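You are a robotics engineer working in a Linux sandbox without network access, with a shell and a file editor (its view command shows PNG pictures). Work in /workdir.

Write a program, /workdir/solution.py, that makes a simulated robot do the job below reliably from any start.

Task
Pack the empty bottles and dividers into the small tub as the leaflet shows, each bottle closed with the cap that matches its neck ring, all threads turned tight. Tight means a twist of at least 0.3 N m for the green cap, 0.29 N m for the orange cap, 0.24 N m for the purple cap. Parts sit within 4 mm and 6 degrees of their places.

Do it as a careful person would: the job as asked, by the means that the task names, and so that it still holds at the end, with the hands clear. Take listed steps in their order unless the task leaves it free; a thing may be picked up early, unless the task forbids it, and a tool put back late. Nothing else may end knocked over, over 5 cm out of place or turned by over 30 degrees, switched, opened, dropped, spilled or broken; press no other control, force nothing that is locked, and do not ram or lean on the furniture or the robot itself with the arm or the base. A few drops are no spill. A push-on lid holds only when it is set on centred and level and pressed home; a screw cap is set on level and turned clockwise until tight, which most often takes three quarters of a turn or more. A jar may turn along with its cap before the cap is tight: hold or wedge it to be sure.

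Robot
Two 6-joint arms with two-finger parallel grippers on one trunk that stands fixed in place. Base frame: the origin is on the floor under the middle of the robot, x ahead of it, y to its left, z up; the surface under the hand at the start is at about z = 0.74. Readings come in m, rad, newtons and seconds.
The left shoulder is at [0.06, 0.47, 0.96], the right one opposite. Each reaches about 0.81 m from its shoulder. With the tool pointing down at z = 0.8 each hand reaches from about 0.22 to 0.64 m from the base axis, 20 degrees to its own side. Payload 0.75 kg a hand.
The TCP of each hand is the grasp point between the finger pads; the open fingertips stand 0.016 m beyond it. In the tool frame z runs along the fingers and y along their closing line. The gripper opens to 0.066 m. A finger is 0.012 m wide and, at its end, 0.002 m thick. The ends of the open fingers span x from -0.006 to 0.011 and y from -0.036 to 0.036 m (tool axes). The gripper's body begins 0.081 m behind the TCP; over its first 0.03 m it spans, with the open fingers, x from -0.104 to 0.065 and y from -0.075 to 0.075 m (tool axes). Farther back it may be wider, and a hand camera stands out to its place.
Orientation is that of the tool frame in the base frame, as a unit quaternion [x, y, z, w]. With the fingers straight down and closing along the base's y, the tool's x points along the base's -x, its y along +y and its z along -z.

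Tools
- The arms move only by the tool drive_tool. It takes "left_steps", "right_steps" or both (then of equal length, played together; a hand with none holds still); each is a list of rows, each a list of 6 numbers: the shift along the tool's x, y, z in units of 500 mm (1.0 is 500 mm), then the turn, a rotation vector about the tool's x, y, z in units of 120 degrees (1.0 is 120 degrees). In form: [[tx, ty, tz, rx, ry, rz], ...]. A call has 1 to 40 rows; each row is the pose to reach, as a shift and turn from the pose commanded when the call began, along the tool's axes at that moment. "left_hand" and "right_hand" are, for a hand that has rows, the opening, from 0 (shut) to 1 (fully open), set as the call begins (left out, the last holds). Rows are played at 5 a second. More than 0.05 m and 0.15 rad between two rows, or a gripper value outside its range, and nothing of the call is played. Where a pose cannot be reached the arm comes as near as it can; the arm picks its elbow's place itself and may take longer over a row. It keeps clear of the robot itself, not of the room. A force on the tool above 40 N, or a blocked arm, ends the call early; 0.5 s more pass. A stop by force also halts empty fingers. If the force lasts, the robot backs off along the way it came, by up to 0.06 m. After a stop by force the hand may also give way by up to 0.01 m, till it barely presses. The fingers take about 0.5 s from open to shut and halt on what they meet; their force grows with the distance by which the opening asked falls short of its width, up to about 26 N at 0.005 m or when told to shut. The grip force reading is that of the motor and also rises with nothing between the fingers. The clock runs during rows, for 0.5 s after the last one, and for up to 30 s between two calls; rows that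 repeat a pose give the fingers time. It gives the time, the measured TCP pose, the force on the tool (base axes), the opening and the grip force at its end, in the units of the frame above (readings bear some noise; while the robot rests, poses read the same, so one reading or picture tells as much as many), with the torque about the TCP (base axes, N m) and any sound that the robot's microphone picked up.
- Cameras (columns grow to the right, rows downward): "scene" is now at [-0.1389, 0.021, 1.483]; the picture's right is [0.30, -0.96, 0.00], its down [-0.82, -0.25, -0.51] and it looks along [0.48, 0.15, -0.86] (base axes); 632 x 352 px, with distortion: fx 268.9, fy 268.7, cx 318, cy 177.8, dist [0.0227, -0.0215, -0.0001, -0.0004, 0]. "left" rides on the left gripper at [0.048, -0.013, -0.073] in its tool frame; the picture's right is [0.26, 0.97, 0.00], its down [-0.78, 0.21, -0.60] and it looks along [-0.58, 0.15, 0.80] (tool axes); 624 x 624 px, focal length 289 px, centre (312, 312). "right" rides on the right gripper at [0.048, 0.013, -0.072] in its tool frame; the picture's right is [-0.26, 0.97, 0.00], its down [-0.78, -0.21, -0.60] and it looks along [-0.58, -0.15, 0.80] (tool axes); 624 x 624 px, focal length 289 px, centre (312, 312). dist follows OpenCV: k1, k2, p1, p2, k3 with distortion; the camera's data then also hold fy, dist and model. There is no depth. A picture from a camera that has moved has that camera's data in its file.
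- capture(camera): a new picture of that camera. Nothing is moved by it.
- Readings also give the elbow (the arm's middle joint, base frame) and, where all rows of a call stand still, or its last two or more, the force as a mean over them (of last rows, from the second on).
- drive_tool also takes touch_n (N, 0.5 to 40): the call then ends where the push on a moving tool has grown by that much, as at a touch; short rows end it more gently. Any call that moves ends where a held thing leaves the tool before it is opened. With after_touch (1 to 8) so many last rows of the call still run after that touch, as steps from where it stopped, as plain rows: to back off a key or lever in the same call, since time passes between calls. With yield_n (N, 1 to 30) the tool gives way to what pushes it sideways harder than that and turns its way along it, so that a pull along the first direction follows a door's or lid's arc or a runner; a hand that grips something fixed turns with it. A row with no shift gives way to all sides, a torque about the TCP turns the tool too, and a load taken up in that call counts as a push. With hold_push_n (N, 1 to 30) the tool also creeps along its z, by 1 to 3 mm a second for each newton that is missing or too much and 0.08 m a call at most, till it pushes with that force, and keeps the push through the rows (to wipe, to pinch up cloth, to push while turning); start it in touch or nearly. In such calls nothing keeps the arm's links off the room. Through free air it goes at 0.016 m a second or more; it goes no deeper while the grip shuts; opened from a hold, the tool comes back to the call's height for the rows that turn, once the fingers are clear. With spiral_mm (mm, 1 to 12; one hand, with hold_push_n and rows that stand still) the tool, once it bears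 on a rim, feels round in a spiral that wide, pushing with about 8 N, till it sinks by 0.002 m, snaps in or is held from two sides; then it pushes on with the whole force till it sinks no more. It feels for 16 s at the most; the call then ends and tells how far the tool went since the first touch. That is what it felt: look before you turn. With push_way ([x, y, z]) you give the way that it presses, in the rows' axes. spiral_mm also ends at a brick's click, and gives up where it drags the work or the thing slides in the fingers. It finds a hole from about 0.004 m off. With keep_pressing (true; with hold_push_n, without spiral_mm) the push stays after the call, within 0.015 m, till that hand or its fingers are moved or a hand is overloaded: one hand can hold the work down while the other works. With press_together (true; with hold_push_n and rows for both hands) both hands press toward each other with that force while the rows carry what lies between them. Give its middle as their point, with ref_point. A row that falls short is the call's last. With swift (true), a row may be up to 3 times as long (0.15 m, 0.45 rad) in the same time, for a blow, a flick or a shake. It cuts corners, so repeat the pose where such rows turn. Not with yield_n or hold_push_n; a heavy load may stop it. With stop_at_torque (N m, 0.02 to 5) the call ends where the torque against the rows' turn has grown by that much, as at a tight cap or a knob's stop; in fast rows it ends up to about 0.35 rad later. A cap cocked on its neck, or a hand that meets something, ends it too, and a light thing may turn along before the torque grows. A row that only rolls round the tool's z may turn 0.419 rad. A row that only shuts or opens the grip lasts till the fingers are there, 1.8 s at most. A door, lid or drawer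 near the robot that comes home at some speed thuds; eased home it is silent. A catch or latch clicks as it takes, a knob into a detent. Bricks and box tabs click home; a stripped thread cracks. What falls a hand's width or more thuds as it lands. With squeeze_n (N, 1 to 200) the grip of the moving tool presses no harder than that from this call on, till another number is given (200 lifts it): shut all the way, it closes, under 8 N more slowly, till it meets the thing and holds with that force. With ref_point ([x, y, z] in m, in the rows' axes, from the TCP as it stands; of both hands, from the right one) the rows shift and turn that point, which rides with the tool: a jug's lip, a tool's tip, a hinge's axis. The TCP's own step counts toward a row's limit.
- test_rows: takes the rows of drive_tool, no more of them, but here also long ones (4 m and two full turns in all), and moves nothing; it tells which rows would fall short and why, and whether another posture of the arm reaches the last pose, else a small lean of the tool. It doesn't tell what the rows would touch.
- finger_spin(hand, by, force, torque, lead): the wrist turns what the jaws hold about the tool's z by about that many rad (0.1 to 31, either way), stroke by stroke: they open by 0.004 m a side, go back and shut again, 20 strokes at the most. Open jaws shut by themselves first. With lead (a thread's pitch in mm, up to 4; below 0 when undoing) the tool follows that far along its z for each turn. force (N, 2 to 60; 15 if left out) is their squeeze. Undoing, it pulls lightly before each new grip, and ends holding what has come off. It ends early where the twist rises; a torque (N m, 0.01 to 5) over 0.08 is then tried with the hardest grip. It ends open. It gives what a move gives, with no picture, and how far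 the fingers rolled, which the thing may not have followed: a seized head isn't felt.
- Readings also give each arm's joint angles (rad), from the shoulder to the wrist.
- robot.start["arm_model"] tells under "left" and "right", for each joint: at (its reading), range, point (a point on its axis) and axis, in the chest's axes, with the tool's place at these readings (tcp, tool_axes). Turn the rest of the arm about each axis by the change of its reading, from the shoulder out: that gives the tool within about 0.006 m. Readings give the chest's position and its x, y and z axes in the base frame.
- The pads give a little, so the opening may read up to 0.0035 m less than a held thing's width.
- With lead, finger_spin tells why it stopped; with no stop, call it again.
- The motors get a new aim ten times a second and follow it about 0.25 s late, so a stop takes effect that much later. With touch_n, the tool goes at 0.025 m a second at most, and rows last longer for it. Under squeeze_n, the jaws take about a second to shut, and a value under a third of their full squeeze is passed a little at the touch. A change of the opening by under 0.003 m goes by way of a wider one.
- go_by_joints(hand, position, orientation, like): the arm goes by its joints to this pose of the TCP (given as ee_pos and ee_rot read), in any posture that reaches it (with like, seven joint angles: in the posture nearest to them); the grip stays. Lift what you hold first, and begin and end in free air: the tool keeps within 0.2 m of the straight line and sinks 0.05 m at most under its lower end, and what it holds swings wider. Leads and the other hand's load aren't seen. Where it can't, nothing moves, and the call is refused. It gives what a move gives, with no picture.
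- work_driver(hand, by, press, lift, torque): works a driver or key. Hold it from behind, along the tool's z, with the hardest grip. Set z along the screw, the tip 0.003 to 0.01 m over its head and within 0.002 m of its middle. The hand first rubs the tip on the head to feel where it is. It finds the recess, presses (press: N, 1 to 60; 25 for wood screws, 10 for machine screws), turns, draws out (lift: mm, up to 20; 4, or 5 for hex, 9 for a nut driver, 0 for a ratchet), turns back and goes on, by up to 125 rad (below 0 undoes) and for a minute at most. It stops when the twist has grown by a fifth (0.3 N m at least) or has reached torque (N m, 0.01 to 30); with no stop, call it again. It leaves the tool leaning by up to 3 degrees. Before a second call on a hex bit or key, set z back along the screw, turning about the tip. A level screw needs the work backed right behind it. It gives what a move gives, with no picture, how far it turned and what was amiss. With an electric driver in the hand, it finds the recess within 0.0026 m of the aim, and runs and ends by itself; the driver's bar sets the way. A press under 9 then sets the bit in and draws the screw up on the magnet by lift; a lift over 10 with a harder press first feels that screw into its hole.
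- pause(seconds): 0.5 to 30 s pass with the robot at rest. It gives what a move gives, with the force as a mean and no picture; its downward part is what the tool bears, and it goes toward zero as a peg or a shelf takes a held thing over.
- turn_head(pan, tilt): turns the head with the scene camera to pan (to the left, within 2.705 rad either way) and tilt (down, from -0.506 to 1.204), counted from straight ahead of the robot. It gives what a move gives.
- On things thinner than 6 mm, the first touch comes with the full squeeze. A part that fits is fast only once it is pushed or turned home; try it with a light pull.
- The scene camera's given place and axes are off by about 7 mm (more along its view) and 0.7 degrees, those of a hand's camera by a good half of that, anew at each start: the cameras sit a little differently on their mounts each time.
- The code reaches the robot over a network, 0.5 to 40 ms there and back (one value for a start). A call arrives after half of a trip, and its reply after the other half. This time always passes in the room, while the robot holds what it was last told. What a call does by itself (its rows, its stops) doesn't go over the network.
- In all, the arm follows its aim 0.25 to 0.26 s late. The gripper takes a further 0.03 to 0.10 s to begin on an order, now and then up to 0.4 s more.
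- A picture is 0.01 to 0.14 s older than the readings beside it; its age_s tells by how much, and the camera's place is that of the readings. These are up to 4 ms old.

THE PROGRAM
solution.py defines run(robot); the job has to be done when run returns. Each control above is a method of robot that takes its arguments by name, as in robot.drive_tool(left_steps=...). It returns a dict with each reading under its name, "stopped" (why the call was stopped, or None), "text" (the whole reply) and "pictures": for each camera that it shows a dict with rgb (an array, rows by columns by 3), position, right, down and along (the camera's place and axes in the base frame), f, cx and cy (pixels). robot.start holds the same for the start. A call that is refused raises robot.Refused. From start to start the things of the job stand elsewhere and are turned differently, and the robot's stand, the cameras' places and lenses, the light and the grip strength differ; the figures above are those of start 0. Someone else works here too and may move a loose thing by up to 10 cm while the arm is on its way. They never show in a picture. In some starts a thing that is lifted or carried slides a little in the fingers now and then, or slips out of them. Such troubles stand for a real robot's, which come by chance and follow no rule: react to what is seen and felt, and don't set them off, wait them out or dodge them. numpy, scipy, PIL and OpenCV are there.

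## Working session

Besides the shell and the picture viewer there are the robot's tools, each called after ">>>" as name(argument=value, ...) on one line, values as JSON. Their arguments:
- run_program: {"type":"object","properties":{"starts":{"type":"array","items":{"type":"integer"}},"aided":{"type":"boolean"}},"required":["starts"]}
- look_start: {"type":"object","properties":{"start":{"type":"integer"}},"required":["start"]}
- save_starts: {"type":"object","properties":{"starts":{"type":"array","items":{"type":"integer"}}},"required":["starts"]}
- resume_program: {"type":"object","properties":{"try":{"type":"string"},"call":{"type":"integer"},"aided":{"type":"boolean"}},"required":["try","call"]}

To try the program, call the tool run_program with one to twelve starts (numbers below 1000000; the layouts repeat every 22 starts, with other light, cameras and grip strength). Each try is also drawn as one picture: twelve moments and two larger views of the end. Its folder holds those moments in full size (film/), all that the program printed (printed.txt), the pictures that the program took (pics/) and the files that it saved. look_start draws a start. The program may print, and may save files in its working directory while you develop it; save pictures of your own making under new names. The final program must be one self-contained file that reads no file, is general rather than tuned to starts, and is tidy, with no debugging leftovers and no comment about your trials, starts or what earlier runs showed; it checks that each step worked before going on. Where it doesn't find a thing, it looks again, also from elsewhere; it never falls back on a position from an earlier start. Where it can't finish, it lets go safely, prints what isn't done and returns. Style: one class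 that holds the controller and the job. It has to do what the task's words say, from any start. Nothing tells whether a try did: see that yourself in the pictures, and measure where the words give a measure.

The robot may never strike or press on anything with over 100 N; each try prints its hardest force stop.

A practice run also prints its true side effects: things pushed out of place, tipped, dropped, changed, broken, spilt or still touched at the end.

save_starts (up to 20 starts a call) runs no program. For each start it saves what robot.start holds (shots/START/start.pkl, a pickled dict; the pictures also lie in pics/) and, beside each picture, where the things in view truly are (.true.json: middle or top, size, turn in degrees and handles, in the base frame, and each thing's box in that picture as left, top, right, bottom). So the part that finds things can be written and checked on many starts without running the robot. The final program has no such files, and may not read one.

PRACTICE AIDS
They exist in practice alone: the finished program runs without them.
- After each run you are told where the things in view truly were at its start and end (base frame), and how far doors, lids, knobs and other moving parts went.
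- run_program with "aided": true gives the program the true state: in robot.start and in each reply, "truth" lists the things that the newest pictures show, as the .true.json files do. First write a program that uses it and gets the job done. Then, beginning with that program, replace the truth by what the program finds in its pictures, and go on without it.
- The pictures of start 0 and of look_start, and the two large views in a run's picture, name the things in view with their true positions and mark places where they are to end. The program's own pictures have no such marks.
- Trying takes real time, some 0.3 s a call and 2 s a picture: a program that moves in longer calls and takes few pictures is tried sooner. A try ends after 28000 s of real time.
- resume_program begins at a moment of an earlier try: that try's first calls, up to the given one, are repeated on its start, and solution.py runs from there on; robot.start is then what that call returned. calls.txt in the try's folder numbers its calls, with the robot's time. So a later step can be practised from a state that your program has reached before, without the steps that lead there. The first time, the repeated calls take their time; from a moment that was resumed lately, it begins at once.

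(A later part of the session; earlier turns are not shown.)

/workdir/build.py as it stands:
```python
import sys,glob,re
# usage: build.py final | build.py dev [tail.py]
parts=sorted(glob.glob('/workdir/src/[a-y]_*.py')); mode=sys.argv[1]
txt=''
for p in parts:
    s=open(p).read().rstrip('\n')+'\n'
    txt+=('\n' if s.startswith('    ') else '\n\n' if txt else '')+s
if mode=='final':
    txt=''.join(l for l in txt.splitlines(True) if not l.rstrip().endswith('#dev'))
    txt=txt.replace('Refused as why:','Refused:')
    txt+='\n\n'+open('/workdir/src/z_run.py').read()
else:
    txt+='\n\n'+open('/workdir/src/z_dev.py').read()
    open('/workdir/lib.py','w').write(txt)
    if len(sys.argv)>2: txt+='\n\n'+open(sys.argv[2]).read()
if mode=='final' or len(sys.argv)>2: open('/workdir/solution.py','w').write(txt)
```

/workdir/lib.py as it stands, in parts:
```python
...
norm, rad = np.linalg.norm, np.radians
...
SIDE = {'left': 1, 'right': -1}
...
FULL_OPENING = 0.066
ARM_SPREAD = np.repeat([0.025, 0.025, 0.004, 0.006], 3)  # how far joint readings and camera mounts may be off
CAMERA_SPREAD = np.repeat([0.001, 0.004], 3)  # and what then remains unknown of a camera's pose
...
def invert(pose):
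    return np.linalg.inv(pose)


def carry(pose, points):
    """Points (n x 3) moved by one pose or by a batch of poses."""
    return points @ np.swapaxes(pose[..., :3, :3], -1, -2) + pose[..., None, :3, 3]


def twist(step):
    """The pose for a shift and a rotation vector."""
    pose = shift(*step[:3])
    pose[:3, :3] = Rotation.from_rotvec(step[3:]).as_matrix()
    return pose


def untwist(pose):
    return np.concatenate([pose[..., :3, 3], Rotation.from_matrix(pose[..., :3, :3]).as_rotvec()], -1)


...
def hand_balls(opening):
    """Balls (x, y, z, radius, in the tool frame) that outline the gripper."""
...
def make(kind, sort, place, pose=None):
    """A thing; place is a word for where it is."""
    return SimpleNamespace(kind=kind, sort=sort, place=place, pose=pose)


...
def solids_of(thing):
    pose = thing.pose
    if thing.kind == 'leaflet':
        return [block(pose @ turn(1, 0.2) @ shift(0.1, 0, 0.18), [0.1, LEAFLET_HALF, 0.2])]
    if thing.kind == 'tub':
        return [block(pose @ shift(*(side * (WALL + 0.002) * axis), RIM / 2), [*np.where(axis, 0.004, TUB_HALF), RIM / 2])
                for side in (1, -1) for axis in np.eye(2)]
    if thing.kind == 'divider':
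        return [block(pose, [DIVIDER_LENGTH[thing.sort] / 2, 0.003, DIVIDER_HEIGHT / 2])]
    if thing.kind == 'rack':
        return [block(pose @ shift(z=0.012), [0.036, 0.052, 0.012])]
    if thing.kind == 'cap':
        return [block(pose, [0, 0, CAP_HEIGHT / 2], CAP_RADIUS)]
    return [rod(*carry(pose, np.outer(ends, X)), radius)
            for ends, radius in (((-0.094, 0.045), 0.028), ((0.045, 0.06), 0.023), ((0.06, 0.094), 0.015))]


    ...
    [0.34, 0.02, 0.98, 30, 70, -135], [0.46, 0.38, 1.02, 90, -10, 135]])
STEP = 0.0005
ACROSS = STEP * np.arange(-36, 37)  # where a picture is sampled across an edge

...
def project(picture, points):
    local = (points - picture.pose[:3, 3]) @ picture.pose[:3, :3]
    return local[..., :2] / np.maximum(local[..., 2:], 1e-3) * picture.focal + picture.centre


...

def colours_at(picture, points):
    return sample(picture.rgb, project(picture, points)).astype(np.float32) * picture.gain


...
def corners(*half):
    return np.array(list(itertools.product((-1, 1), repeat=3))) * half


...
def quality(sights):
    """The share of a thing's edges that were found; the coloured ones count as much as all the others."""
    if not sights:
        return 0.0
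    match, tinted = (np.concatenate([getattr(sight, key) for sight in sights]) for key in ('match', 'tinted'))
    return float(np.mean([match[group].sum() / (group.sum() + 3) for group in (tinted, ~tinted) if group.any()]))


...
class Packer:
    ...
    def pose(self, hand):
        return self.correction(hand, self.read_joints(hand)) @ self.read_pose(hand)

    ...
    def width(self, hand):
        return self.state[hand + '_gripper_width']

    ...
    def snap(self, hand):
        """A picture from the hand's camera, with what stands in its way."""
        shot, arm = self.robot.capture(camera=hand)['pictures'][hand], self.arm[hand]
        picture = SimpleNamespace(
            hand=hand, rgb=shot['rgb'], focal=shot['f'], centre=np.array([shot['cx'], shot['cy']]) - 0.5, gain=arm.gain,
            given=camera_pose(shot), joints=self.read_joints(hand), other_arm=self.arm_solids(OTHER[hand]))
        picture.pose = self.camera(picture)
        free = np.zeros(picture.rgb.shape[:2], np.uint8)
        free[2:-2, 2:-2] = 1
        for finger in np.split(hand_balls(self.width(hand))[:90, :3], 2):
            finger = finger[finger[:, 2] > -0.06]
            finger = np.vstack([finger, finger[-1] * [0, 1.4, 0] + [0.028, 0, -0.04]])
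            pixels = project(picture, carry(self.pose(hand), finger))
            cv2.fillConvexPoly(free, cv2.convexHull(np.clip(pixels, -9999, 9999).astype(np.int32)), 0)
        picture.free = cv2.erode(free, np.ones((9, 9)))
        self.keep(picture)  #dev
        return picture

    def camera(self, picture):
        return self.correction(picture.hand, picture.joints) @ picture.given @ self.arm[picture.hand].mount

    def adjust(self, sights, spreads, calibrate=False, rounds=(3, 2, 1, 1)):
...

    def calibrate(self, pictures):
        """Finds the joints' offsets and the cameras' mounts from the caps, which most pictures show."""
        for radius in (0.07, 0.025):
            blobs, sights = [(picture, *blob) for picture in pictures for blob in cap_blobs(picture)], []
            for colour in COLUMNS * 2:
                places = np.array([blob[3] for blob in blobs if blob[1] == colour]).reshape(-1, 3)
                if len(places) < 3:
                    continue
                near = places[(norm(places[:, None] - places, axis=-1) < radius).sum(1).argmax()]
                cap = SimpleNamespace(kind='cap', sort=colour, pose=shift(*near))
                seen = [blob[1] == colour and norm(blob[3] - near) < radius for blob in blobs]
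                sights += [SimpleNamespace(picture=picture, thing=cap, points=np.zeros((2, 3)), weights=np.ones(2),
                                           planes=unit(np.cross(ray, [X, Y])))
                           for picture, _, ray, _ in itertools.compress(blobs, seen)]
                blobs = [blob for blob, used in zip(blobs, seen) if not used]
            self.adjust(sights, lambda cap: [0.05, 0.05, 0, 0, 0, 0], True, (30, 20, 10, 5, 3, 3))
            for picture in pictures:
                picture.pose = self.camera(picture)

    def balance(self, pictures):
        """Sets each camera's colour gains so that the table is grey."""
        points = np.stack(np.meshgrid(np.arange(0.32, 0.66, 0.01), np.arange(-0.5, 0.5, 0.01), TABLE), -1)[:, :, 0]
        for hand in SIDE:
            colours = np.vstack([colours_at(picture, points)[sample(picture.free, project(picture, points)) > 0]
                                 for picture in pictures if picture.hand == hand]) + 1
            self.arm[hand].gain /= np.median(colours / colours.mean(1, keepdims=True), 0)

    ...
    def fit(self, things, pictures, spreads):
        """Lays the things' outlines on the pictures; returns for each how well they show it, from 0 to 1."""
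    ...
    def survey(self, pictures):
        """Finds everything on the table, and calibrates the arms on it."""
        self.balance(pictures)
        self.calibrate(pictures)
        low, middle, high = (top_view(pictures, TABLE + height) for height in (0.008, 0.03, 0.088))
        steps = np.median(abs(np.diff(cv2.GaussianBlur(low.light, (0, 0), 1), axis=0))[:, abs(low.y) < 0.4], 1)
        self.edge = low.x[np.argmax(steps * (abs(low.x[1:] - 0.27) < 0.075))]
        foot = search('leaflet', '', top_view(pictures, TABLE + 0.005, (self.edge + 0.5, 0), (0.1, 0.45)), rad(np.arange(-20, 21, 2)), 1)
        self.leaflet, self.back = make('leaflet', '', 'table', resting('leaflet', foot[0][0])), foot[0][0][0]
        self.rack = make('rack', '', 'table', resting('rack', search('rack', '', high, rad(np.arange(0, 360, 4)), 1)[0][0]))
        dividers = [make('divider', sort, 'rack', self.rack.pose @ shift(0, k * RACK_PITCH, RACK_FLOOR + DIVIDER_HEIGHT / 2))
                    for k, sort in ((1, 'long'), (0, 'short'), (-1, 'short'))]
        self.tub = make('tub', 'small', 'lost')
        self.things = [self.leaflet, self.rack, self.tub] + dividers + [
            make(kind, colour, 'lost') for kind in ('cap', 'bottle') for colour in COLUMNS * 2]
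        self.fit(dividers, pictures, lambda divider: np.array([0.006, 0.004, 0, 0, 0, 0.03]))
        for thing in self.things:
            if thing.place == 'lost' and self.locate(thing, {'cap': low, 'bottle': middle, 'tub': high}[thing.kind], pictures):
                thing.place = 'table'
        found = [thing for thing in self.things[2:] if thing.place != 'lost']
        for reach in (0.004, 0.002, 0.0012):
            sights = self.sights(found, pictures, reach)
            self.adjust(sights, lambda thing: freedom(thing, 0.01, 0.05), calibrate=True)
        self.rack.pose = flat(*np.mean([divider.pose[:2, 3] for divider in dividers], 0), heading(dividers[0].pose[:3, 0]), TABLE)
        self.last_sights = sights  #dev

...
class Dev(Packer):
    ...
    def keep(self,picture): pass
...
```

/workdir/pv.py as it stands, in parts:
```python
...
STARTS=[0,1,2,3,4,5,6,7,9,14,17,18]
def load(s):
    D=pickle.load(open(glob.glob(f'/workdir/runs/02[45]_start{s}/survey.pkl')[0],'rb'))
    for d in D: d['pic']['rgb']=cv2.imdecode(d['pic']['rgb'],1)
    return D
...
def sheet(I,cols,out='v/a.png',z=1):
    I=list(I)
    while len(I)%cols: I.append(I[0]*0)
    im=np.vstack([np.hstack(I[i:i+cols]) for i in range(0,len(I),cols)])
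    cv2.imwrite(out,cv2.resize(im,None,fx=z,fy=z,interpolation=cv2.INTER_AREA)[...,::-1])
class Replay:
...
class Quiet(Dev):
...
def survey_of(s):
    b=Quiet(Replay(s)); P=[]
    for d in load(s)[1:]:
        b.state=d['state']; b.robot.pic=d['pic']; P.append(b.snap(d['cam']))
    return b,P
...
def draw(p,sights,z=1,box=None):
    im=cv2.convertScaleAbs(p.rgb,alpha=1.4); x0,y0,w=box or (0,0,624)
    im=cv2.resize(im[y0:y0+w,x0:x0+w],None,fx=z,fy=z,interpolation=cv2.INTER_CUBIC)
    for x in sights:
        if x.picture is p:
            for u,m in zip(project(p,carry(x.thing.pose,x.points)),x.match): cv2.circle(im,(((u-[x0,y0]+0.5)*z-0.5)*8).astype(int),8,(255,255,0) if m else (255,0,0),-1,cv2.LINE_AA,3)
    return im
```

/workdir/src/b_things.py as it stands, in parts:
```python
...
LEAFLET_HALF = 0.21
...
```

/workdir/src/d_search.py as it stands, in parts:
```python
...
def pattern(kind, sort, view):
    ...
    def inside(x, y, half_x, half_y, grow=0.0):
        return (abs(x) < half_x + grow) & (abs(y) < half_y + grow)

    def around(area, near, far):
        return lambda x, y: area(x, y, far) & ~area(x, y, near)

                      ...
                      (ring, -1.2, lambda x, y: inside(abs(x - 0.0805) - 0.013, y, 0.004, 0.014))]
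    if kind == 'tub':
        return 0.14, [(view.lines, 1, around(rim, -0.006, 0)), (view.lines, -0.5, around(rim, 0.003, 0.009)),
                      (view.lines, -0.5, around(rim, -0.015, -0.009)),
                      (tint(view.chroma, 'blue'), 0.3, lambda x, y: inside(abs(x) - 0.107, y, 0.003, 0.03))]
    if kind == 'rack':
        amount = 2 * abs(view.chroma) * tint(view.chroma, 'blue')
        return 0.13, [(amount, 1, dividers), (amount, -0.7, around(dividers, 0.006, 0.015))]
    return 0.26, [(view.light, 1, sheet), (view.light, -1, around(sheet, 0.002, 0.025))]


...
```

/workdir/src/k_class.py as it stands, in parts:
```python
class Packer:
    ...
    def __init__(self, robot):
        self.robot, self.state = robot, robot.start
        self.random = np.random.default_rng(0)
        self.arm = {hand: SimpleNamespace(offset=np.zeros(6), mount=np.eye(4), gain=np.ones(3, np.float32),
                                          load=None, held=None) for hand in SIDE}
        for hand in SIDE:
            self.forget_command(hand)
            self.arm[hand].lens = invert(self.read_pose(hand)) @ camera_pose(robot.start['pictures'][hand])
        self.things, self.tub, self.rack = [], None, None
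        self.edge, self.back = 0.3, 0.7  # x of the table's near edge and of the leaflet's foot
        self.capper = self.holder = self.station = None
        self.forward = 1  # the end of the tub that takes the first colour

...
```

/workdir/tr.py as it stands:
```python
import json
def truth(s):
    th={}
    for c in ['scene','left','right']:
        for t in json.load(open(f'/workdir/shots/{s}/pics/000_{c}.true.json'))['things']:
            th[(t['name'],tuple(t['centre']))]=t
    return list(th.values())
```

View /workdir/v/a.png

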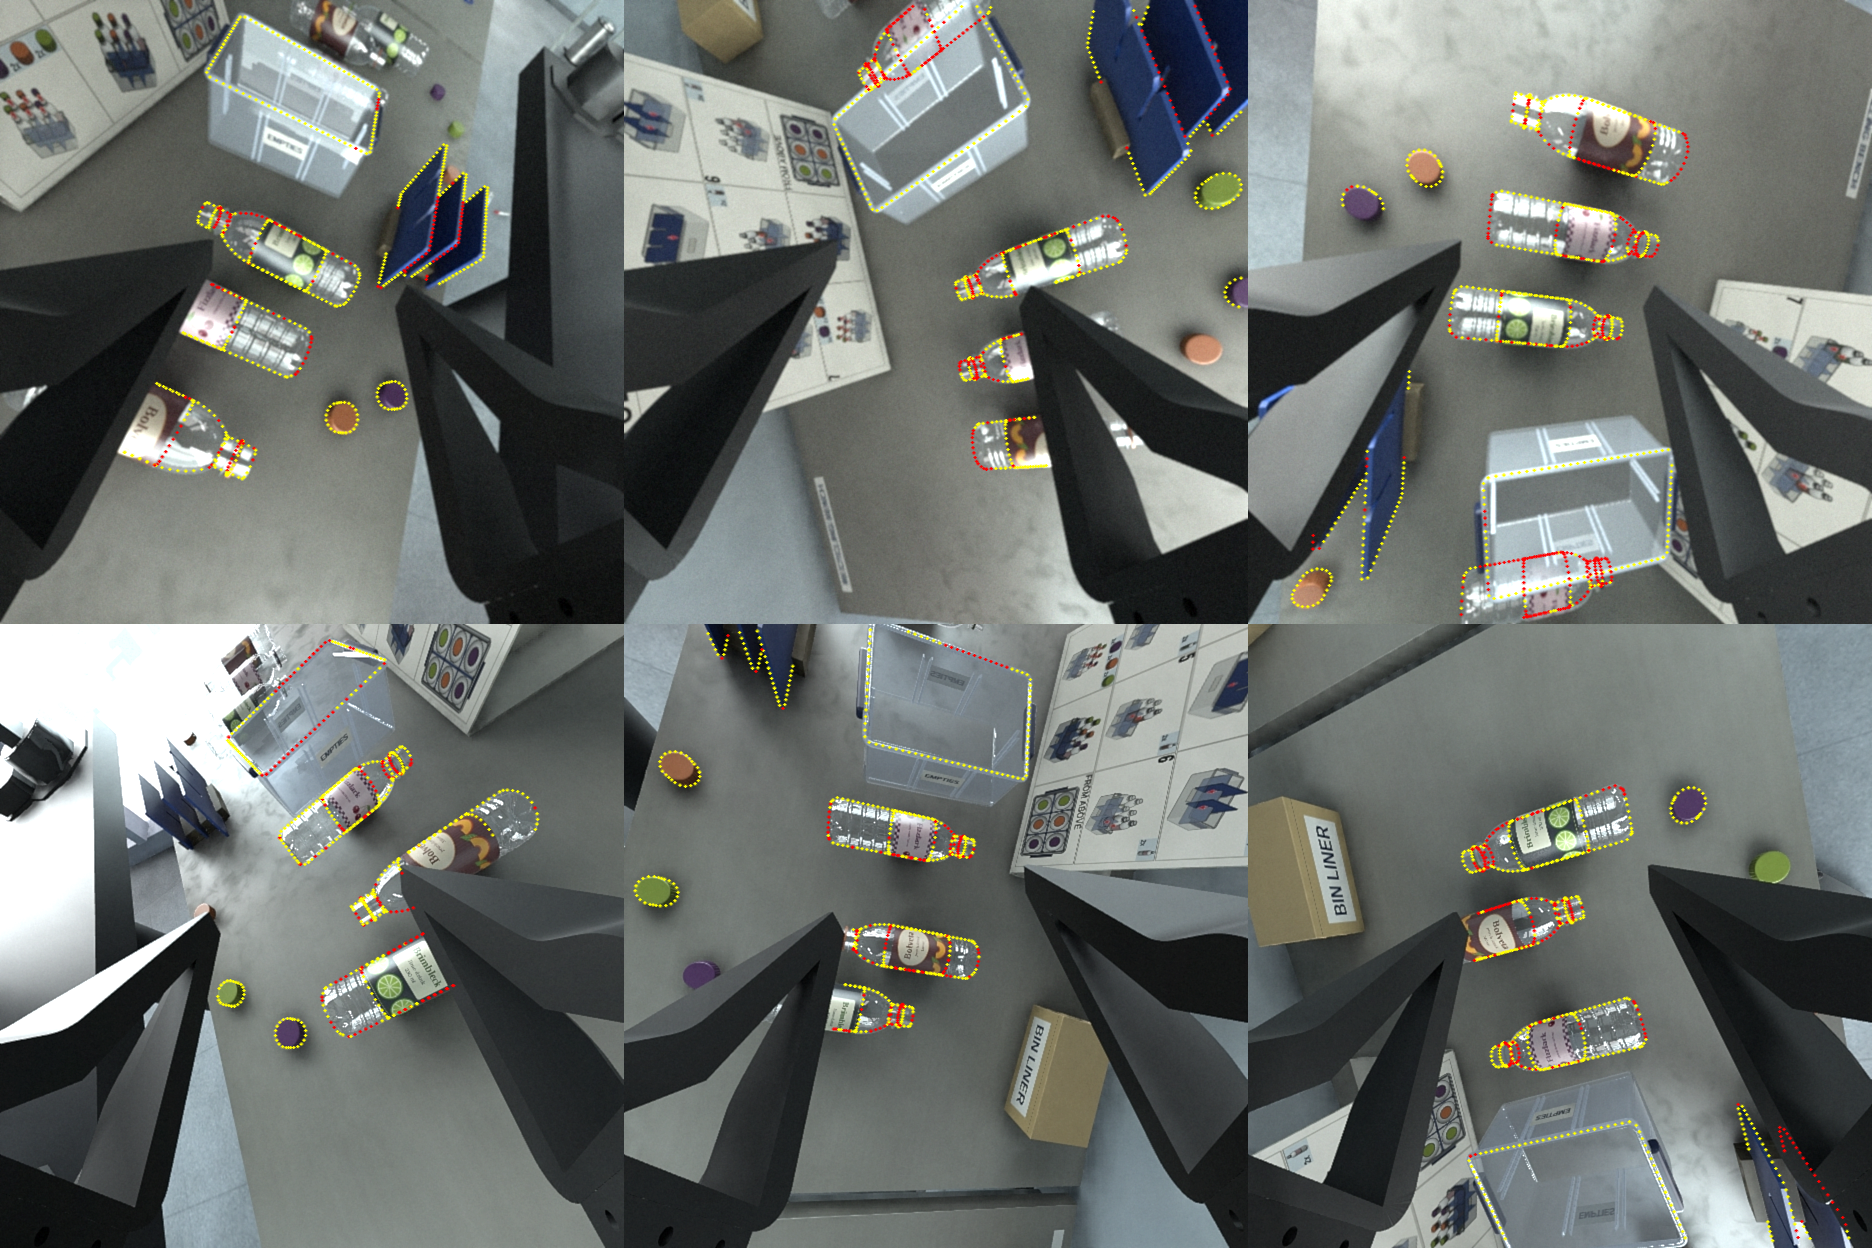

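```bash
cd /workdir; cat > g7.py <<'E'
from pv import *
I=[];M={}
for s in STARTS:
    D=load(s)
    for h in SIDE:
        A=np.array([cv2.cvtColor(d['pic']['rgb'],cv2.COLOR_RGB2GRAY) for d in D if d['cam']==h]); M[s,h]=np.median(A,0).astype(np.uint8)
        st=[d for d in D if d['cam']==h][0]['state']; 
        if s<3: print(st[h+'_gripper_width'])
pickle.dump(M,open('v/med.pkl','wb'))
b=Quiet(Replay(0))
for s in (0,4,9):
  for h in SIDE:
    z=3; im=cv2.cvtColor(cv2.resize(cv2.convertScaleAbs(M[s,h][200:380,150:480],alpha=2.2),None,fx=z,fy=z,interpolation=cv2.INTER_CUBIC),cv2.COLOR_GRAY2RGB)
    p=SimpleNamespace(pose=b.arm[h].lens,focal=289.2,centre=np.array([311.5,311.5]))
    for u in project(p,hand_balls(0.066)[:90,:3]): cv2.circle(im,((u-[150,200]+0.5)*z).astype(int),2,(255,255,0),-1)
    I.append(im)
sheet(I,2,z=0.8)
E
python3 g7.py
```

```text
0.066
0.066
0.0659
0.0659
0.066
0.066
```

View /workdir/v/a.png

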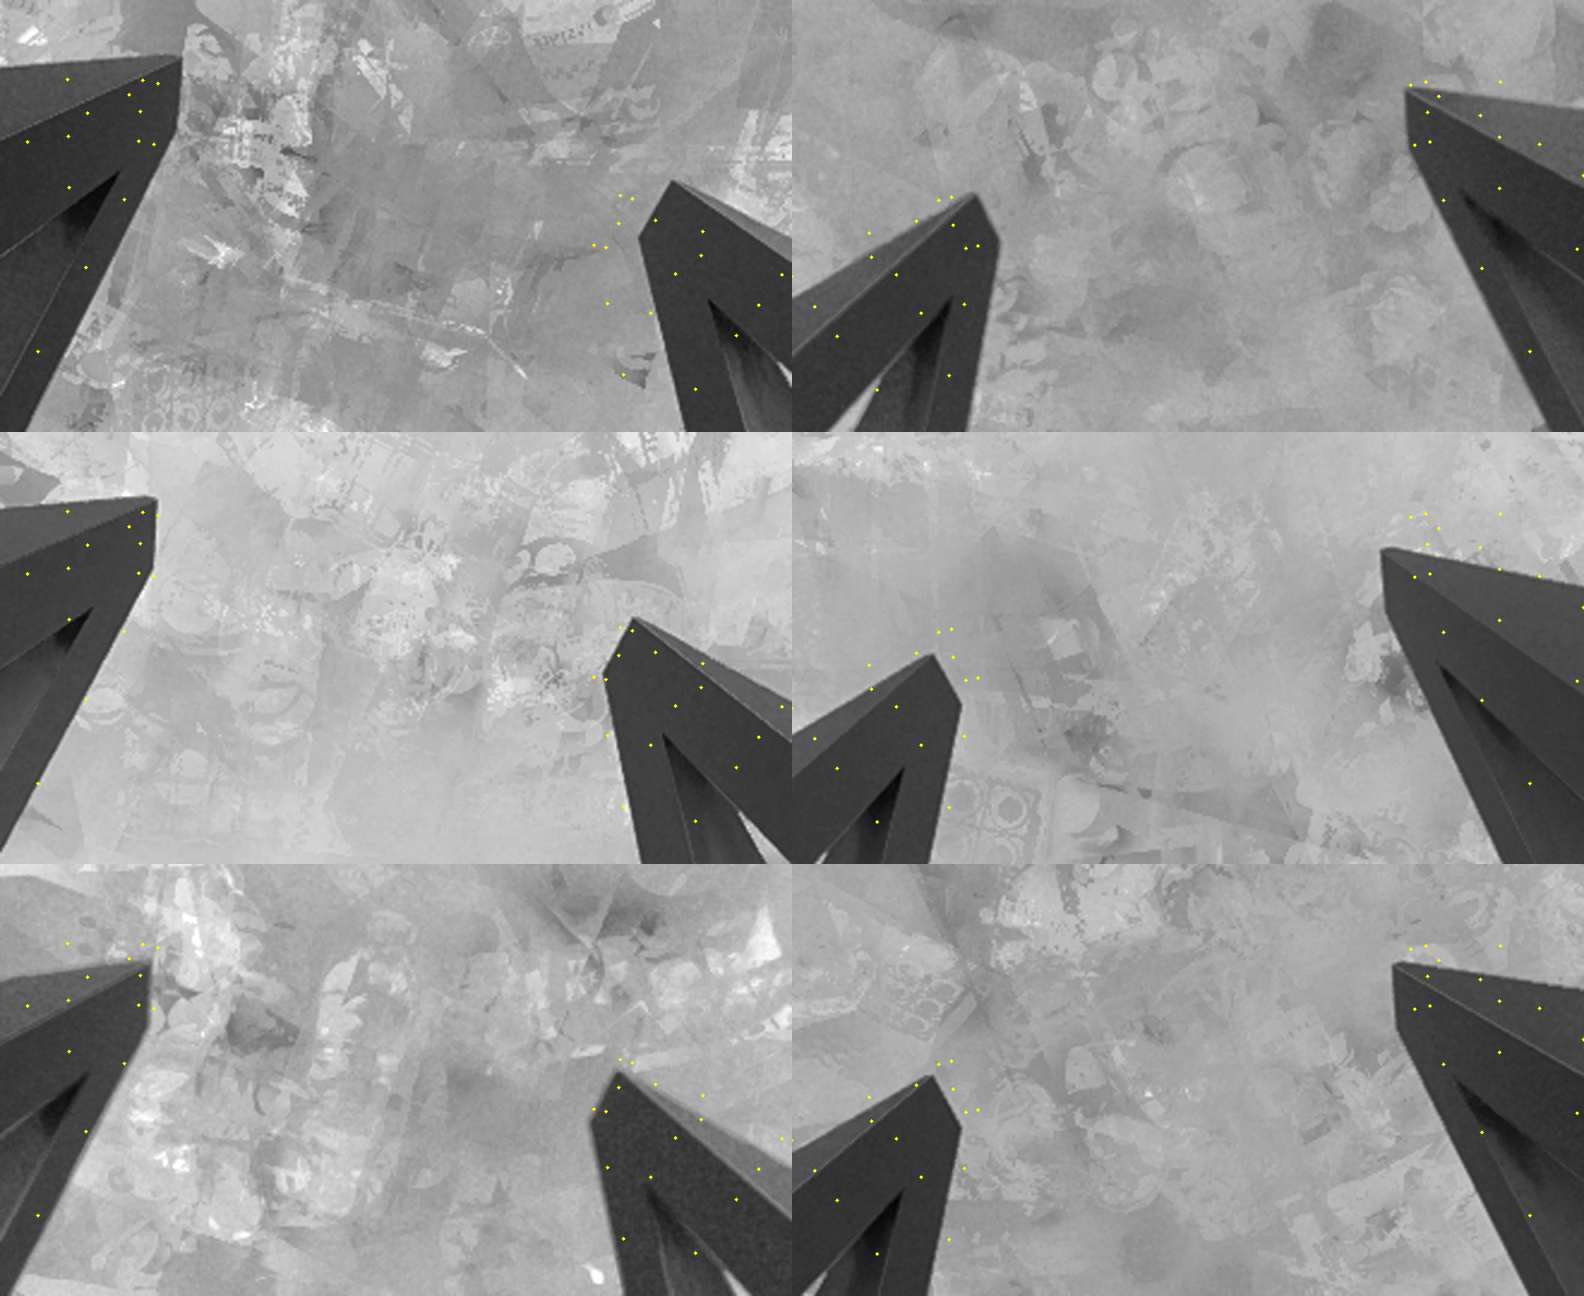

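```bash
cd /workdir; python3 - <<'E'
p='/workdir/src/c_pictures.py'; s=open(p).read()
s=s.replace("""    if thing.kind == 'divider':
        return [(corners(""","""    if thing.kind == 'fingers':
        return [(FINGERTIP * [1, side, 1], None, 0) for side in (1, -1)]
    if thing.kind == 'divider':
        return [(corners(""")
s=s.replace("STEP = 0.0005\n","FINGERTIP = np.array([[7, 33, 16], [-2, 33, 16], [-12, 36, -15], [13, 50, -15]]) / 1000  # corners of an open finger\nSTEP = 0.0005\n")
open(p,'w').write(s)
p='/workdir/src/n_seeing.py'; s=open(p).read()
s=s.replace("@ picture.given @ self.arm[picture.hand].mount","@ picture.given @ arm.seat @ arm.mount")
s=s.replace("    def camera(self, picture):\n","    def camera(self, picture):\n        arm = self.arm[picture.hand]\n")
s=s.replace("""        picture.pose = self.camera(picture)
        free = np.zeros(picture.rgb.shape[:2], np.uint8)
        free[2:-2, 2:-2] = 1
        for finger in np.split(hand_balls(self.width(hand))[:90, :3], 2):
            finger = finger[finger[:, 2] > -0.06]
            finger = np.vstack([finger, finger[-1] * [0, 1.4, 0] + [0.028, 0, -0.04]])
            pixels = project(picture, carry(self.pose(hand), finger))
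            cv2.fillConvexPoly(free, cv2.convexHull(np.clip(pixels, -9999, 9999).astype(np.int32)), 0)
        picture.free = cv2.erode(free, np.ones((9, 9)))
        self.keep(picture)  #dev
        return picture
""","""        picture.pose = self.camera(picture)
        picture.free = free_of_fingers(picture, arm.lens @ arm.seat, self.width(hand))
        self.keep(picture)  #dev
        return picture
""")
s=s.replace('''    def calibrate(self, pictures):''','''    def seat_camera(self, hand, pictures):
        """Finds how the camera sits on the hand from the open fingers, the one thing that all its pictures share."""
        arm, pictures = self.arm[hand], [picture for picture in pictures if picture.hand == hand]
        blend = SimpleNamespace(**vars(pictures[0]))
        blend.rgb = np.median([picture.rgb for picture in pictures], 0).astype(np.uint8)
        blend.free, blend.other_arm = np.ones_like(blend.free), []
        fingers = make('fingers', hand, 'hand', blend.pose @ invert(arm.lens))
        self.fit([fingers], [blend], lambda _: np.repeat([0.004, 0], 3))
        arm.seat = invert(fingers.pose @ arm.lens) @ blend.pose
        for picture in pictures:
            picture.pose = self.camera(picture)
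            picture.free = free_of_fingers(picture, arm.lens @ arm.seat, FULL_OPENING)

    def calibrate(self, pictures):''')
s=s.replace('''        self.balance(pictures)
        self.calibrate''','''        for hand in SIDE:
            self.seat_camera(hand, pictures)
        self.balance(pictures)
        self.calibrate''')
s=s.replace("(self.edge + 0.5, 0), (0.1, 0.45)), rad(np.arange(-20, 21, 2)), 1)","(self.edge + 0.5, 0), (0.1, 0.4)), rad(np.arange(-20, 21, 2)), 1)")
open(p,'w').write(s)
p='/workdir/src/c_pictures.py'; s=open(p).read()
s=s.replace('''def colours_at(''','''def free_of_fingers(picture, lens, opening):
    """A mask of the picture, zero where the hand's own fingers are."""
    view, free = SimpleNamespace(pose=lens, focal=picture.focal, centre=picture.centre), np.zeros(picture.rgb.shape[:2], np.uint8)
    free[2:-2, 2:-2] = 1
    finger = np.vstack([hand_balls(opening)[:45, :3], [0.028, opening / 2 + 0.045, -0.04]])
    for side in (1, -1):
        pixels = project(view, finger[finger[:, 2] > -0.06] * [1, side, 1])
        cv2.fillConvexPoly(free, cv2.convexHull(np.clip(pixels, -9999, 9999).astype(np.int32)), 0)
    return cv2.erode(free, np.ones((9, 9)))


def colours_at(''')
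open(p,'w').write(s)
p='/workdir/src/k_class.py'; s=open(p).read()
s=s.replace("mount=np.eye(4), gain=np.ones(3, np.float32),\n                                          load","seat=np.eye(4), mount=np.eye(4),\n                                          gain=np.ones(3, np.float32), load")
open(p,'w').write(s)
p='/workdir/src/a_geometry.py'; s=open(p).read()
s=s.replace("np.repeat([0.025, 0.025, 0.004, 0.006], 3)","np.repeat([0.025, 0.025, 0.0008, 0.005], 3)")
open(p,'w').write(s)
E
cat > g8.py <<'E'
from pv import *
import lib
from scipy.optimize import least_squares
W=[]
for s in STARTS:
    b,P=survey_of(s)
    for h in SIDE:
        Q=[p for p in P if p.hand==h]; m=np.median([p.rgb for p in Q],0).astype(np.uint8); Q[0].rgb=m; W.append((b,h,Q[0]))
    del P,Q
for it in range(3):
    R=[];I=[]
    for b,h,p in W:
        b.arm[h].seat=np.eye(4); p.pose=b.camera(p); b.seat_camera(h,[p]); x=b.last_sights[0]; R.append((b.arm[h].lens,b.arm[h].seat,x)); I.append(draw(x.picture,[x],1,(130,190,360))[:200])
    print([int(quality([x])*100) for _,_,x in R]); S=np.array([(L[:3,:3]@s[:3,3])*1000 for L,s,x in R]); print('seat (tool axes) mean',S.mean(0),S.std(0))
    # regress the corners
    F0=lib.FINGERTIP.copy()
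    def res(v):
        F=F0.copy(); F[0,0]+=v[0]; F[1,0]+=v[1]; F[2,:2]+=v[2:4]; F[3,:2]+=v[4:6]; F[:2,1]+=v[6]; r=[v/0.004,[v[6]/0.0003]]
        for k,(L,s,x) in enumerate(R):
            C=L@s@twist(v[7+6*k:13+6*k]); r.append(untwist(invert(L)@C)/np.repeat([.003,.005],3))
            a=abs(x.points*[0,1,0])+x.points*[1,0,1]
            for i,j in((0,1),(1,2),(0,3)):
                d=F0[j]-F0[i]; t=(a-F0[i])@d/(d@d); on=(norm(a-F0[i]-t[:,None]*d,axis=1)<1e-5)&x.match&(t>0.1)&(t<0.9)
                pt=F[i]+t[on,None]*(F[j]-F[i]); pt[:,1]*=np.sign(x.points[on,1]); r.append((carry(invert(C),pt)*x.planes[on]).sum(1)/0.00015)
        return np.concatenate([r[0][:7]]+r[1:])
    o=least_squares(res,np.zeros(7+6*len(R)),loss='soft_l1',x_scale=0.001,max_nfev=8); v=o.x
    F=F0.copy(); F[0,0]+=v[0]; F[1,0]+=v[1]; F[2,:2]+=v[2:4]; F[3,:2]+=v[4:6]; F[:2,1]+=v[6]; lib.FINGERTIP[:]=F; print((F*1000).round(1).tolist(),np.median(abs(o.fun)))
print(np.array([untwist(s)*1000 for L,s,x in R]).round(1)[[0,1,16,17]])
sheet(I,4)
E
python3 build.py dev; OMP_NUM_THREADS=1 python3 g8.py
```

```text
[76, 74, 72, 76, 78, 74, 74, 74, 74, 76, 72, 74, 74, 74, 76, 74, 78, 76, 80, 74, 66, 74, 74, 74]
seat (tool axes) mean [ 0.2004  0.2032 -2.3022] [3.0614 2.837  3.2949]
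[[8.2, 32.9, 16.0], [-2.0, 32.9, 16.0], [-12.0, 35.4, -15.0], [14.5, 46.4, -15.0]] 0.2952944925544108
[78, 74, 72, 72, 76, 74, 78, 74, 74, 74, 72, 70, 78, 76, 72, 72, 80, 74, 76, 76, 74, 72, 74, 74]
seat (tool axes) mean [ 0.2763  0.0485 -0.7797] [3.3173 2.6834 3.9728]
[[8.6, 32.4, 16.0], [-1.4, 32.4, 16.0], [-11.0, 34.7, -15.0], [15.3, 44.9, -15.0]] 0.2837102572239107
[80, 74, 76, 74, 82, 74, 78, 74, 76, 72, 74, 70, 78, 76, 74, 74, 80, 74, 76, 76, 74, 72, 78, 74]
seat (tool axes) mean [0.0944 0.044  0.648 ] [3.2478 2.6286 3.9204]
[[8.8, 32.2, 16.0], [-1.1, 32.2, 16.0], [-10.8, 34.5, -15.0], [15.5, 44.8, -15.0]] 0.28144578887163524
[[-4.5 -0.5  7.7  0.   0.1 -1.1]
 [-1.6 -0.5 -5.2  0.1 -0.2  0.4]
 [ 1.1 -4.   2.6  0.1 -0.   1.5]
 [ 1.4 -4.3  1.7  0.4  0.   2.1]]
```

View /workdir/v/a.png

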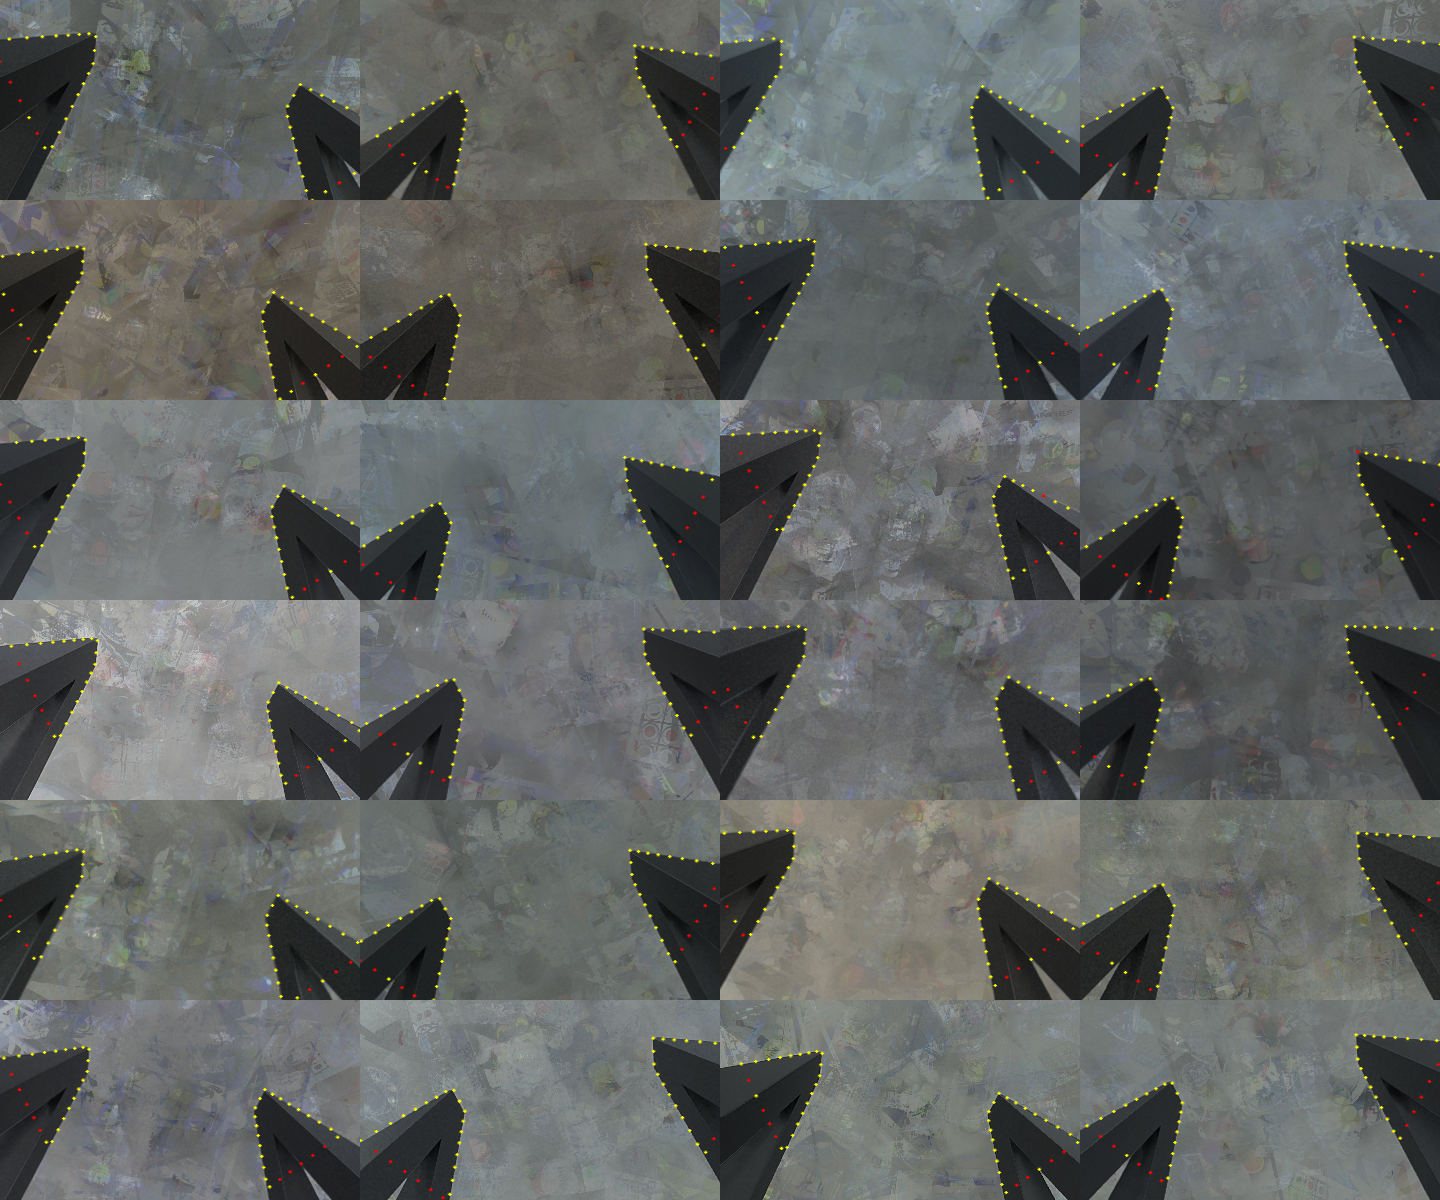

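```bash
cd /workdir; sed -i 's/^FINGERTIP = .*/FINGERTIP = np.array([[8.6, 32.5, 16], [-1.4, 32.5, 16], [-11, 34.7, -15], [15.3, 45, -15]]) \/ 1000  # corners, when open/' src/c_pictures.py; python3 - <<'E'
p='/workdir/src/d_search.py'; s=open(p).read()
s=s.replace("""    return 0.26, [(view.light, 1, sheet), (view.light, -1, around(sheet, 0.002, 0.025))]""","""    return 0.26, [(view.light, 1, sheet), (view.light, -1, around(sheet, 0.002, 0.025)),
                  (view.texture, 1, lambda x, y: inside(x, y, 0.004, LEAFLET_HALF))]""")
open(p,'w').write(s)
E
python3 build.py dev; time OMP_NUM_THREADS=1 python3 g6.py STARTS
```

```text
== 0 t 52 edge 0.262 leaflet [ 0.692   0.152  -8.0006] gauge [ 3.4 -2.4] 1.96
   ts -14.2,-9.4,-2 q95 dl -13.9,-5.7,-2 q91 ds -13.6,-4.3,-2 q84 ds -13.4,-1.9,-2 q88 cg -25.7,-2.4 q95 co -0.3,-2.2 q98 cp -29.6,-3.7 q92 cg -8.4,-4.5 q95 co -19.9,-2.1 q92 cp -2.9,-2.9 q83 bg -31.4,-12.0,-2 q57 bo 3.1,-11.3,-2 q72 bp -2.9,-10.4,-2 q59 bg -5.8,-9.0,-2 q60 bo -24.5,-8.0,-2 q61 bp 203.4,89.9,-141 q52
   nudge [0.5 0.5 0.7 2.  1.6 1.5] [ 0.2 -0.1 -0.1  0.3 -1.3 -0.6] [-0.1 -0.  -0.3 -4.4  1.6  2. ] [-0.  -0.5  0.6 -0.9 -0.5  3.3] [ 0.5 -0.2  0.8 -0.4 -5.3 -2.3]
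== 1 t 57 edge 0.310 leaflet [0.796  0.08   2.0001] gauge [ 2.5 -4.6] -0.16
   ts -0.3,-0.1,0 q94 dl -0.3,0.8,-0 q89 ds -0.1,-0.2,-0 q76 ds 0.1,0.1,-0 q88 cg -0.2,0.5 q96 co 0.6,0.1 q97 cp -0.5,0.3 q99 cg 0.5,0.2 q91 co 0.5,-1.1 q83 cp 0.6,-1.5 q83 bg -0.4,1.3,-1 q56 bo 0.9,1.3,-1 q65 bp -1.6,-0.5,0 q51 bg -0.0,0.1,-1 q56 bo 0.7,-1.8,0 q69 bp -0.5,0.7,0 q53
   nudge [0.6 0.6 0.6 1.8 1.8 1.7] [-0.9 -0.6  0.4  3.8 -1.3 -0.6] [0.  0.7 0.5 5.1 2.3 2. ] [ 0.2 -0.3  0.5 -1.8 -0.5  0.7] [-0.4  0.5  0.2  8.8  0.3  1.6]
== 2 t 58 edge 0.262 leaflet [ 0.75   -0.006  -2.0001] gauge [2.3 0.2] 0.22
   ts -0.1,0.3,0 q88 dl 0.2,-0.1,-0 q93 ds 0.6,-0.4,-0 q81 ds 0.1,0.2,-0 q87 cg 0.7,-0.5 q92 co 0.1,-0.9 q88 cp 0.2,-0.5 q82 cg 0.1,0.3 q98 co 0.2,0.3 q94 cp -0.2,0.6 q96 bg 0.6,0.5,-0 q58 bo 0.1,-1.3,0 q73 bp -1.6,0.5,1 q59 bg -0.4,0.5,-0 q60 bo 0.2,0.1,-0 q76 bp -0.8,0.4,0 q57
   nudge [0.4 0.5 0.7 2.  1.5 1.5] [ 0.3 -0.  -0.2 -1.1  0.  -1.9] [-0.5 -0.   0.4 -0.7  2.4  4.8] [ 1.4  0.4 -0.5 -3.4 -0.3 -2.9] [-0.6 -0.1  1.1  1.5  2.5  0.7]
== 3 t 51 edge 0.260 leaflet [ 0.752  -0.044  -4.0003] gauge [ 0.  -3.2] -0.90
   ts -0.3,0.9,0 q92 dl -0.8,0.0,0 q86 ds 0.3,0.8,0 q79 ds -0.1,0.4,0 q86 cg 0.2,0.1 q87 co 0.0,0.3 q98 cp 0.1,-0.7 q91 cg -0.2,-0.1 q98 co 0.4,-0.7 q93 cp -0.1,0.4 q95 bg 0.9,-0.7,0 q58 bo -0.0,-0.6,1 q67 bp -0.8,-0.6,0 q53 bg 0.6,0.6,-0 q55 bo 0.2,0.7,1 q60 bp -0.4,-0.9,-0 q49
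   nudge [0.4 0.5 0.5 1.2 1.7 1.3] [ 2.8  0.2 -0.3 -5.6 -1.9  0.2] [-0.1 -0.2  1.1  1.7 -1.7 -1.1] [-1.7 -0.1 -0.1  2.2  2.3  4.1] [ 0.7  0.3 -0.4  3.4 -3.1 -0.7]
== 4 t 53 edge 0.258 leaflet [ 0.732 -0.4    0.   ] gauge [-2.3  0.7] -0.27
   ts -0.6,0.0,-0 q98 dl -0.2,-0.8,0 q86 ds -0.0,-0.5,0 q83 ds -0.0,-0.6,0 q95 cg 0.0,-0.1 q98 co -0.8,-0.0 q97 cp 0.0,0.4 q93 cg 0.1,-0.2 q96 co 0.3,0.2 q97 cp -0.0,0.1 q98 bg 0.3,-0.1,-0 q62 bo 0.5,0.4,0 q69 bp -0.7,1.2,-0 q59 bg 0.5,-0.7,0 q59 bo 0.8,0.4,0 q69 bp -0.3,0.2,-0 q57
   nudge [0.4 0.5 0.6 2.1 2.3 1.7] [ 1.7  0.2 -0.2 -4.5  0.1 -1.5] [-0.1  0.1 -0.1 -2.5 -3.5 -1.1] [ 0.3  0.2 -0.2 -1.3  0.9  2. ] [ 0.5 -0.6 -2.  -1.5 -1.3 -0.4]
== 5 t 52 edge 0.306 leaflet [ 0.74    0.024  10.0007] LOST bottle purple gauge [-2.1 -1.9] 0.20
   ts -0.4,-0.0,0 q98 dl -0.1,0.0,0 q85 ds 0.9,0.4,0 q61 ds 0.5,-0.2,0 q80 cg -0.4,1.2 q91 co 0.3,1.2 q84 cp -0.9,0.7 q95 cg 0.1,-0.0 q95 co -0.3,-1.2 q89 cp 0.5,-1.1 q86 bg 0.2,0.7,-0 q55 bo -0.2,-0.6,-0 q71 bp -0.9,-1.2,0 q61 bg 0.2,-0.8,-0 q67 bo 0.4,1.1,0 q61
   nudge [0.7 0.8 0.6 2.8 2.7 2.4] [-1.7 -0.4  0.   4.4  1.6 -3.2] [-0.3  1.   0.5  1.8  1.6  4.8] [ 0.1 -0.4  0.3 -0.8  0.2 -0.7] [ 0.4  0.4 -1.  -2.1 -3.5 -4.3]
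== 6 t 53 edge 0.256 leaflet [ 0.756 -0.092  0.   ] gauge [-6.5 -0.9] -0.40
   ts 0.5,-0.2,0 q86 dl -0.1,-0.8,-0 q87 ds 0.1,-0.6,-0 q75 ds 0.2,-0.5,-0 q88 cg -0.4,0.1 q99 co -0.6,-0.6 q95 cp -0.3,-0.4 q98 cg -0.3,0.3 q89 co -0.1,-0.1 q94 cp 0.2,-0.0 q96 bg 0.2,-0.3,-1 q62 bo 0.1,0.5,0 q71 bp -0.3,1.0,0 q63 bg 1.0,1.1,-0 q63 bo 0.0,0.9,0 q75 bp -0.2,-0.5,-0 q58
   nudge [0.4 0.4 0.6 2.2 2.1 1.3] [ 0.8 -0.1 -0.  -1.3  1.3 -5. ] [ 0.1 -0.2 -0.4 -0.3 -1.4  3.1] [ 0.2  0.2 -0.2 -1.8  3.2  0.7] [ 1.3 -0.1 -0.7 -4.7 -5.3 -6.5]
== 7 t 50 edge 0.264 leaflet [ 0.724  -0.03    6.0004] LOST bottle purple gauge [ 4.4 -0.1] 0.08
   ts 0.1,0.7,-0 q92 dl 0.1,1.2,0 q80 ds -0.4,0.6,0 q76 ds -0.4,0.9,0 q84 cg -1.1,0.2 q96 co 0.1,-1.6 q85 cp -0.5,-1.4 q95 cg 0.4,0.4 q86 co 0.1,0.4 q89 cp 0.2,-0.8 q81 bg 1.7,-1.1,-1 q50 bo 0.1,0.0,-0 q58 bp -1.0,-0.3,0 q57 bg 0.2,-0.3,-0 q55 bo 0.3,0.9,1 q57
   nudge [0.6 0.6 0.7 3.1 3.  1.7] [-0.6 -0.4  0.1  1.6 -0.6  0.2] [-0.6  0.3  1.1 -2.7  2.3  3. ] [-1.5 -0.3 -0.4  3.6  0.2  0.1] [ 0.7  0.8 -1.   2.5 -1.  -2.3]
== 9 t 55 edge 0.258 leaflet [ 0.734   0.092  -2.0001] gauge [-0.3 -1.8] -0.20
   ts -0.4,0.5,0 q92 dl -0.1,-0.0,0 q88 ds 0.3,0.7,0 q78 ds 0.2,0.3,0 q91 cg 0.7,0.7 q98 co -0.1,-1.6 q83 cp 0.1,1.0 q97 cg 0.5,-0.2 q86 co 0.0,0.2 q94 cp 0.7,-1.4 q81 bg -0.3,1.8,-0 q55 bo -0.3,0.2,0 q69 bp -1.5,-0.9,0 q50 bg 0.2,0.4,-0 q55 bo 0.4,-2.2,-0 q62 bp -0.4,0.6,-0 q49
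   nudge [0.5 0.5 0.4 1.8 1.7 1.9] [ 0.7 -0.1  0.1 -1.3 -0.2 -2. ] [-0.2  0.6  0.3  1.2  0.3  2.3] [-0.3 -0.2  0.2 -0.1  1.   2.3] [0.5 0.5 0.4 3.1 1.2 1.7]
== 14 t 47 edge 0.318 leaflet [ 0.8    -0.15    8.0006] gauge [8.5 3. ] 0.35
   ts -0.8,1.0,0 q91 dl 0.6,0.5,-0 q90 ds 0.5,0.3,-0 q80 ds 0.1,-0.5,-0 q89 cg -0.1,-0.3 q99 co 0.5,-0.3 q90 cp 0.5,-0.7 q92 cg 0.0,-0.4 q97 co -0.3,-0.0 q95 cp -0.4,-0.1 q98 bg -0.2,0.4,-0 q66 bo 0.7,0.2,0 q71 bp -1.7,0.6,-0 q49 bg 0.1,0.1,-0 q51 bo 1.0,-0.6,0 q60 bp -0.5,-0.1,1 q58
   nudge [0.5 0.4 0.4 1.  1.3 1.8] [ 1.1 -0.1  0.3 -3.7 -2.1 -3.9] [ 0.3 -0.2  0.5 -3.7 -0.4  2.4] [ 0.1 -0.1 -0.1  0.7 -2.8  0.9] [-0.6 -0.  -0.1 -6.   3.4  4.7]
== 17 t 52 edge 0.258 leaflet [ 0.744   0.396  -4.0003] gauge [ 1.1 -1.6] -0.33
   ts 0.0,0.4,0 q91 dl -0.7,0.6,-0 q93 ds -0.7,-0.4,-0 q85 ds -0.6,0.1,-0 q93 cg 0.3,0.7 q98 co 0.3,-0.5 q98 cp -0.2,0.6 q98 cg -0.6,-0.3 q92 co 0.3,-0.4 q97 cp 0.5,-0.5 q93 bg 0.2,-0.4,-1 q61 bo 1.3,-0.1,-0 q76 bp -0.8,0.0,-0 q55 bg 0.1,0.3,1 q65 bo 1.3,-0.5,-0 q68 bp -0.7,0.4,-0 q60
   nudge [0.3 0.4 0.4 1.5 1.1 1.3] [ 1.6 -0.2 -0.  -3.4 -0.9  2.2] [ 0.1  0.4 -0.4  5.8 -0.2 -2.3] [-1.  -0.3  0.2  2.1  0.7  1.4] [ 0.3 -0.6  1.  -4.4 -0.1  0.6]
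== 18 t 50 edge 0.308 leaflet [  0.766    0.072  -10.0007] gauge [0.  5.3] 0.49
   ts 0.2,0.1,-0 q86 dl -0.1,0.3,-0 q93 ds 0.3,-0.0,-0 q74 ds -0.4,-0.3,-0 q87 cg -0.1,0.8 q95 co 0.2,0.1 q98 cp -0.2,-0.5 q98 cg 0.4,-0.2 q94 co -0.5,-0.0 q97 cp -0.1,0.1 q90 bg 0.7,0.5,-0 q66 bo 0.9,-0.3,-0 q70 bp -1.3,0.6,0 q66 bg 0.3,-0.1,-0 q57 bo 0.5,-0.9,-0 q72 bp -0.8,-0.5,-1 q58
   nudge [0.3 0.4 0.5 1.6 1.  1.4] [ 0.7  0.3 -0.5 -3.7  1.6 -1.8] [ 0.3 -0.4 -0.3 -0.5 -1.  -0.2] [ 1.3  0.3 -0.5 -2.  -1.4  2. ] [-0.2 -1.1 -0.4 -4.  -1.1  1.3]
real	5m17.600s
user	9m22.573s
sys	0m1.164s
```

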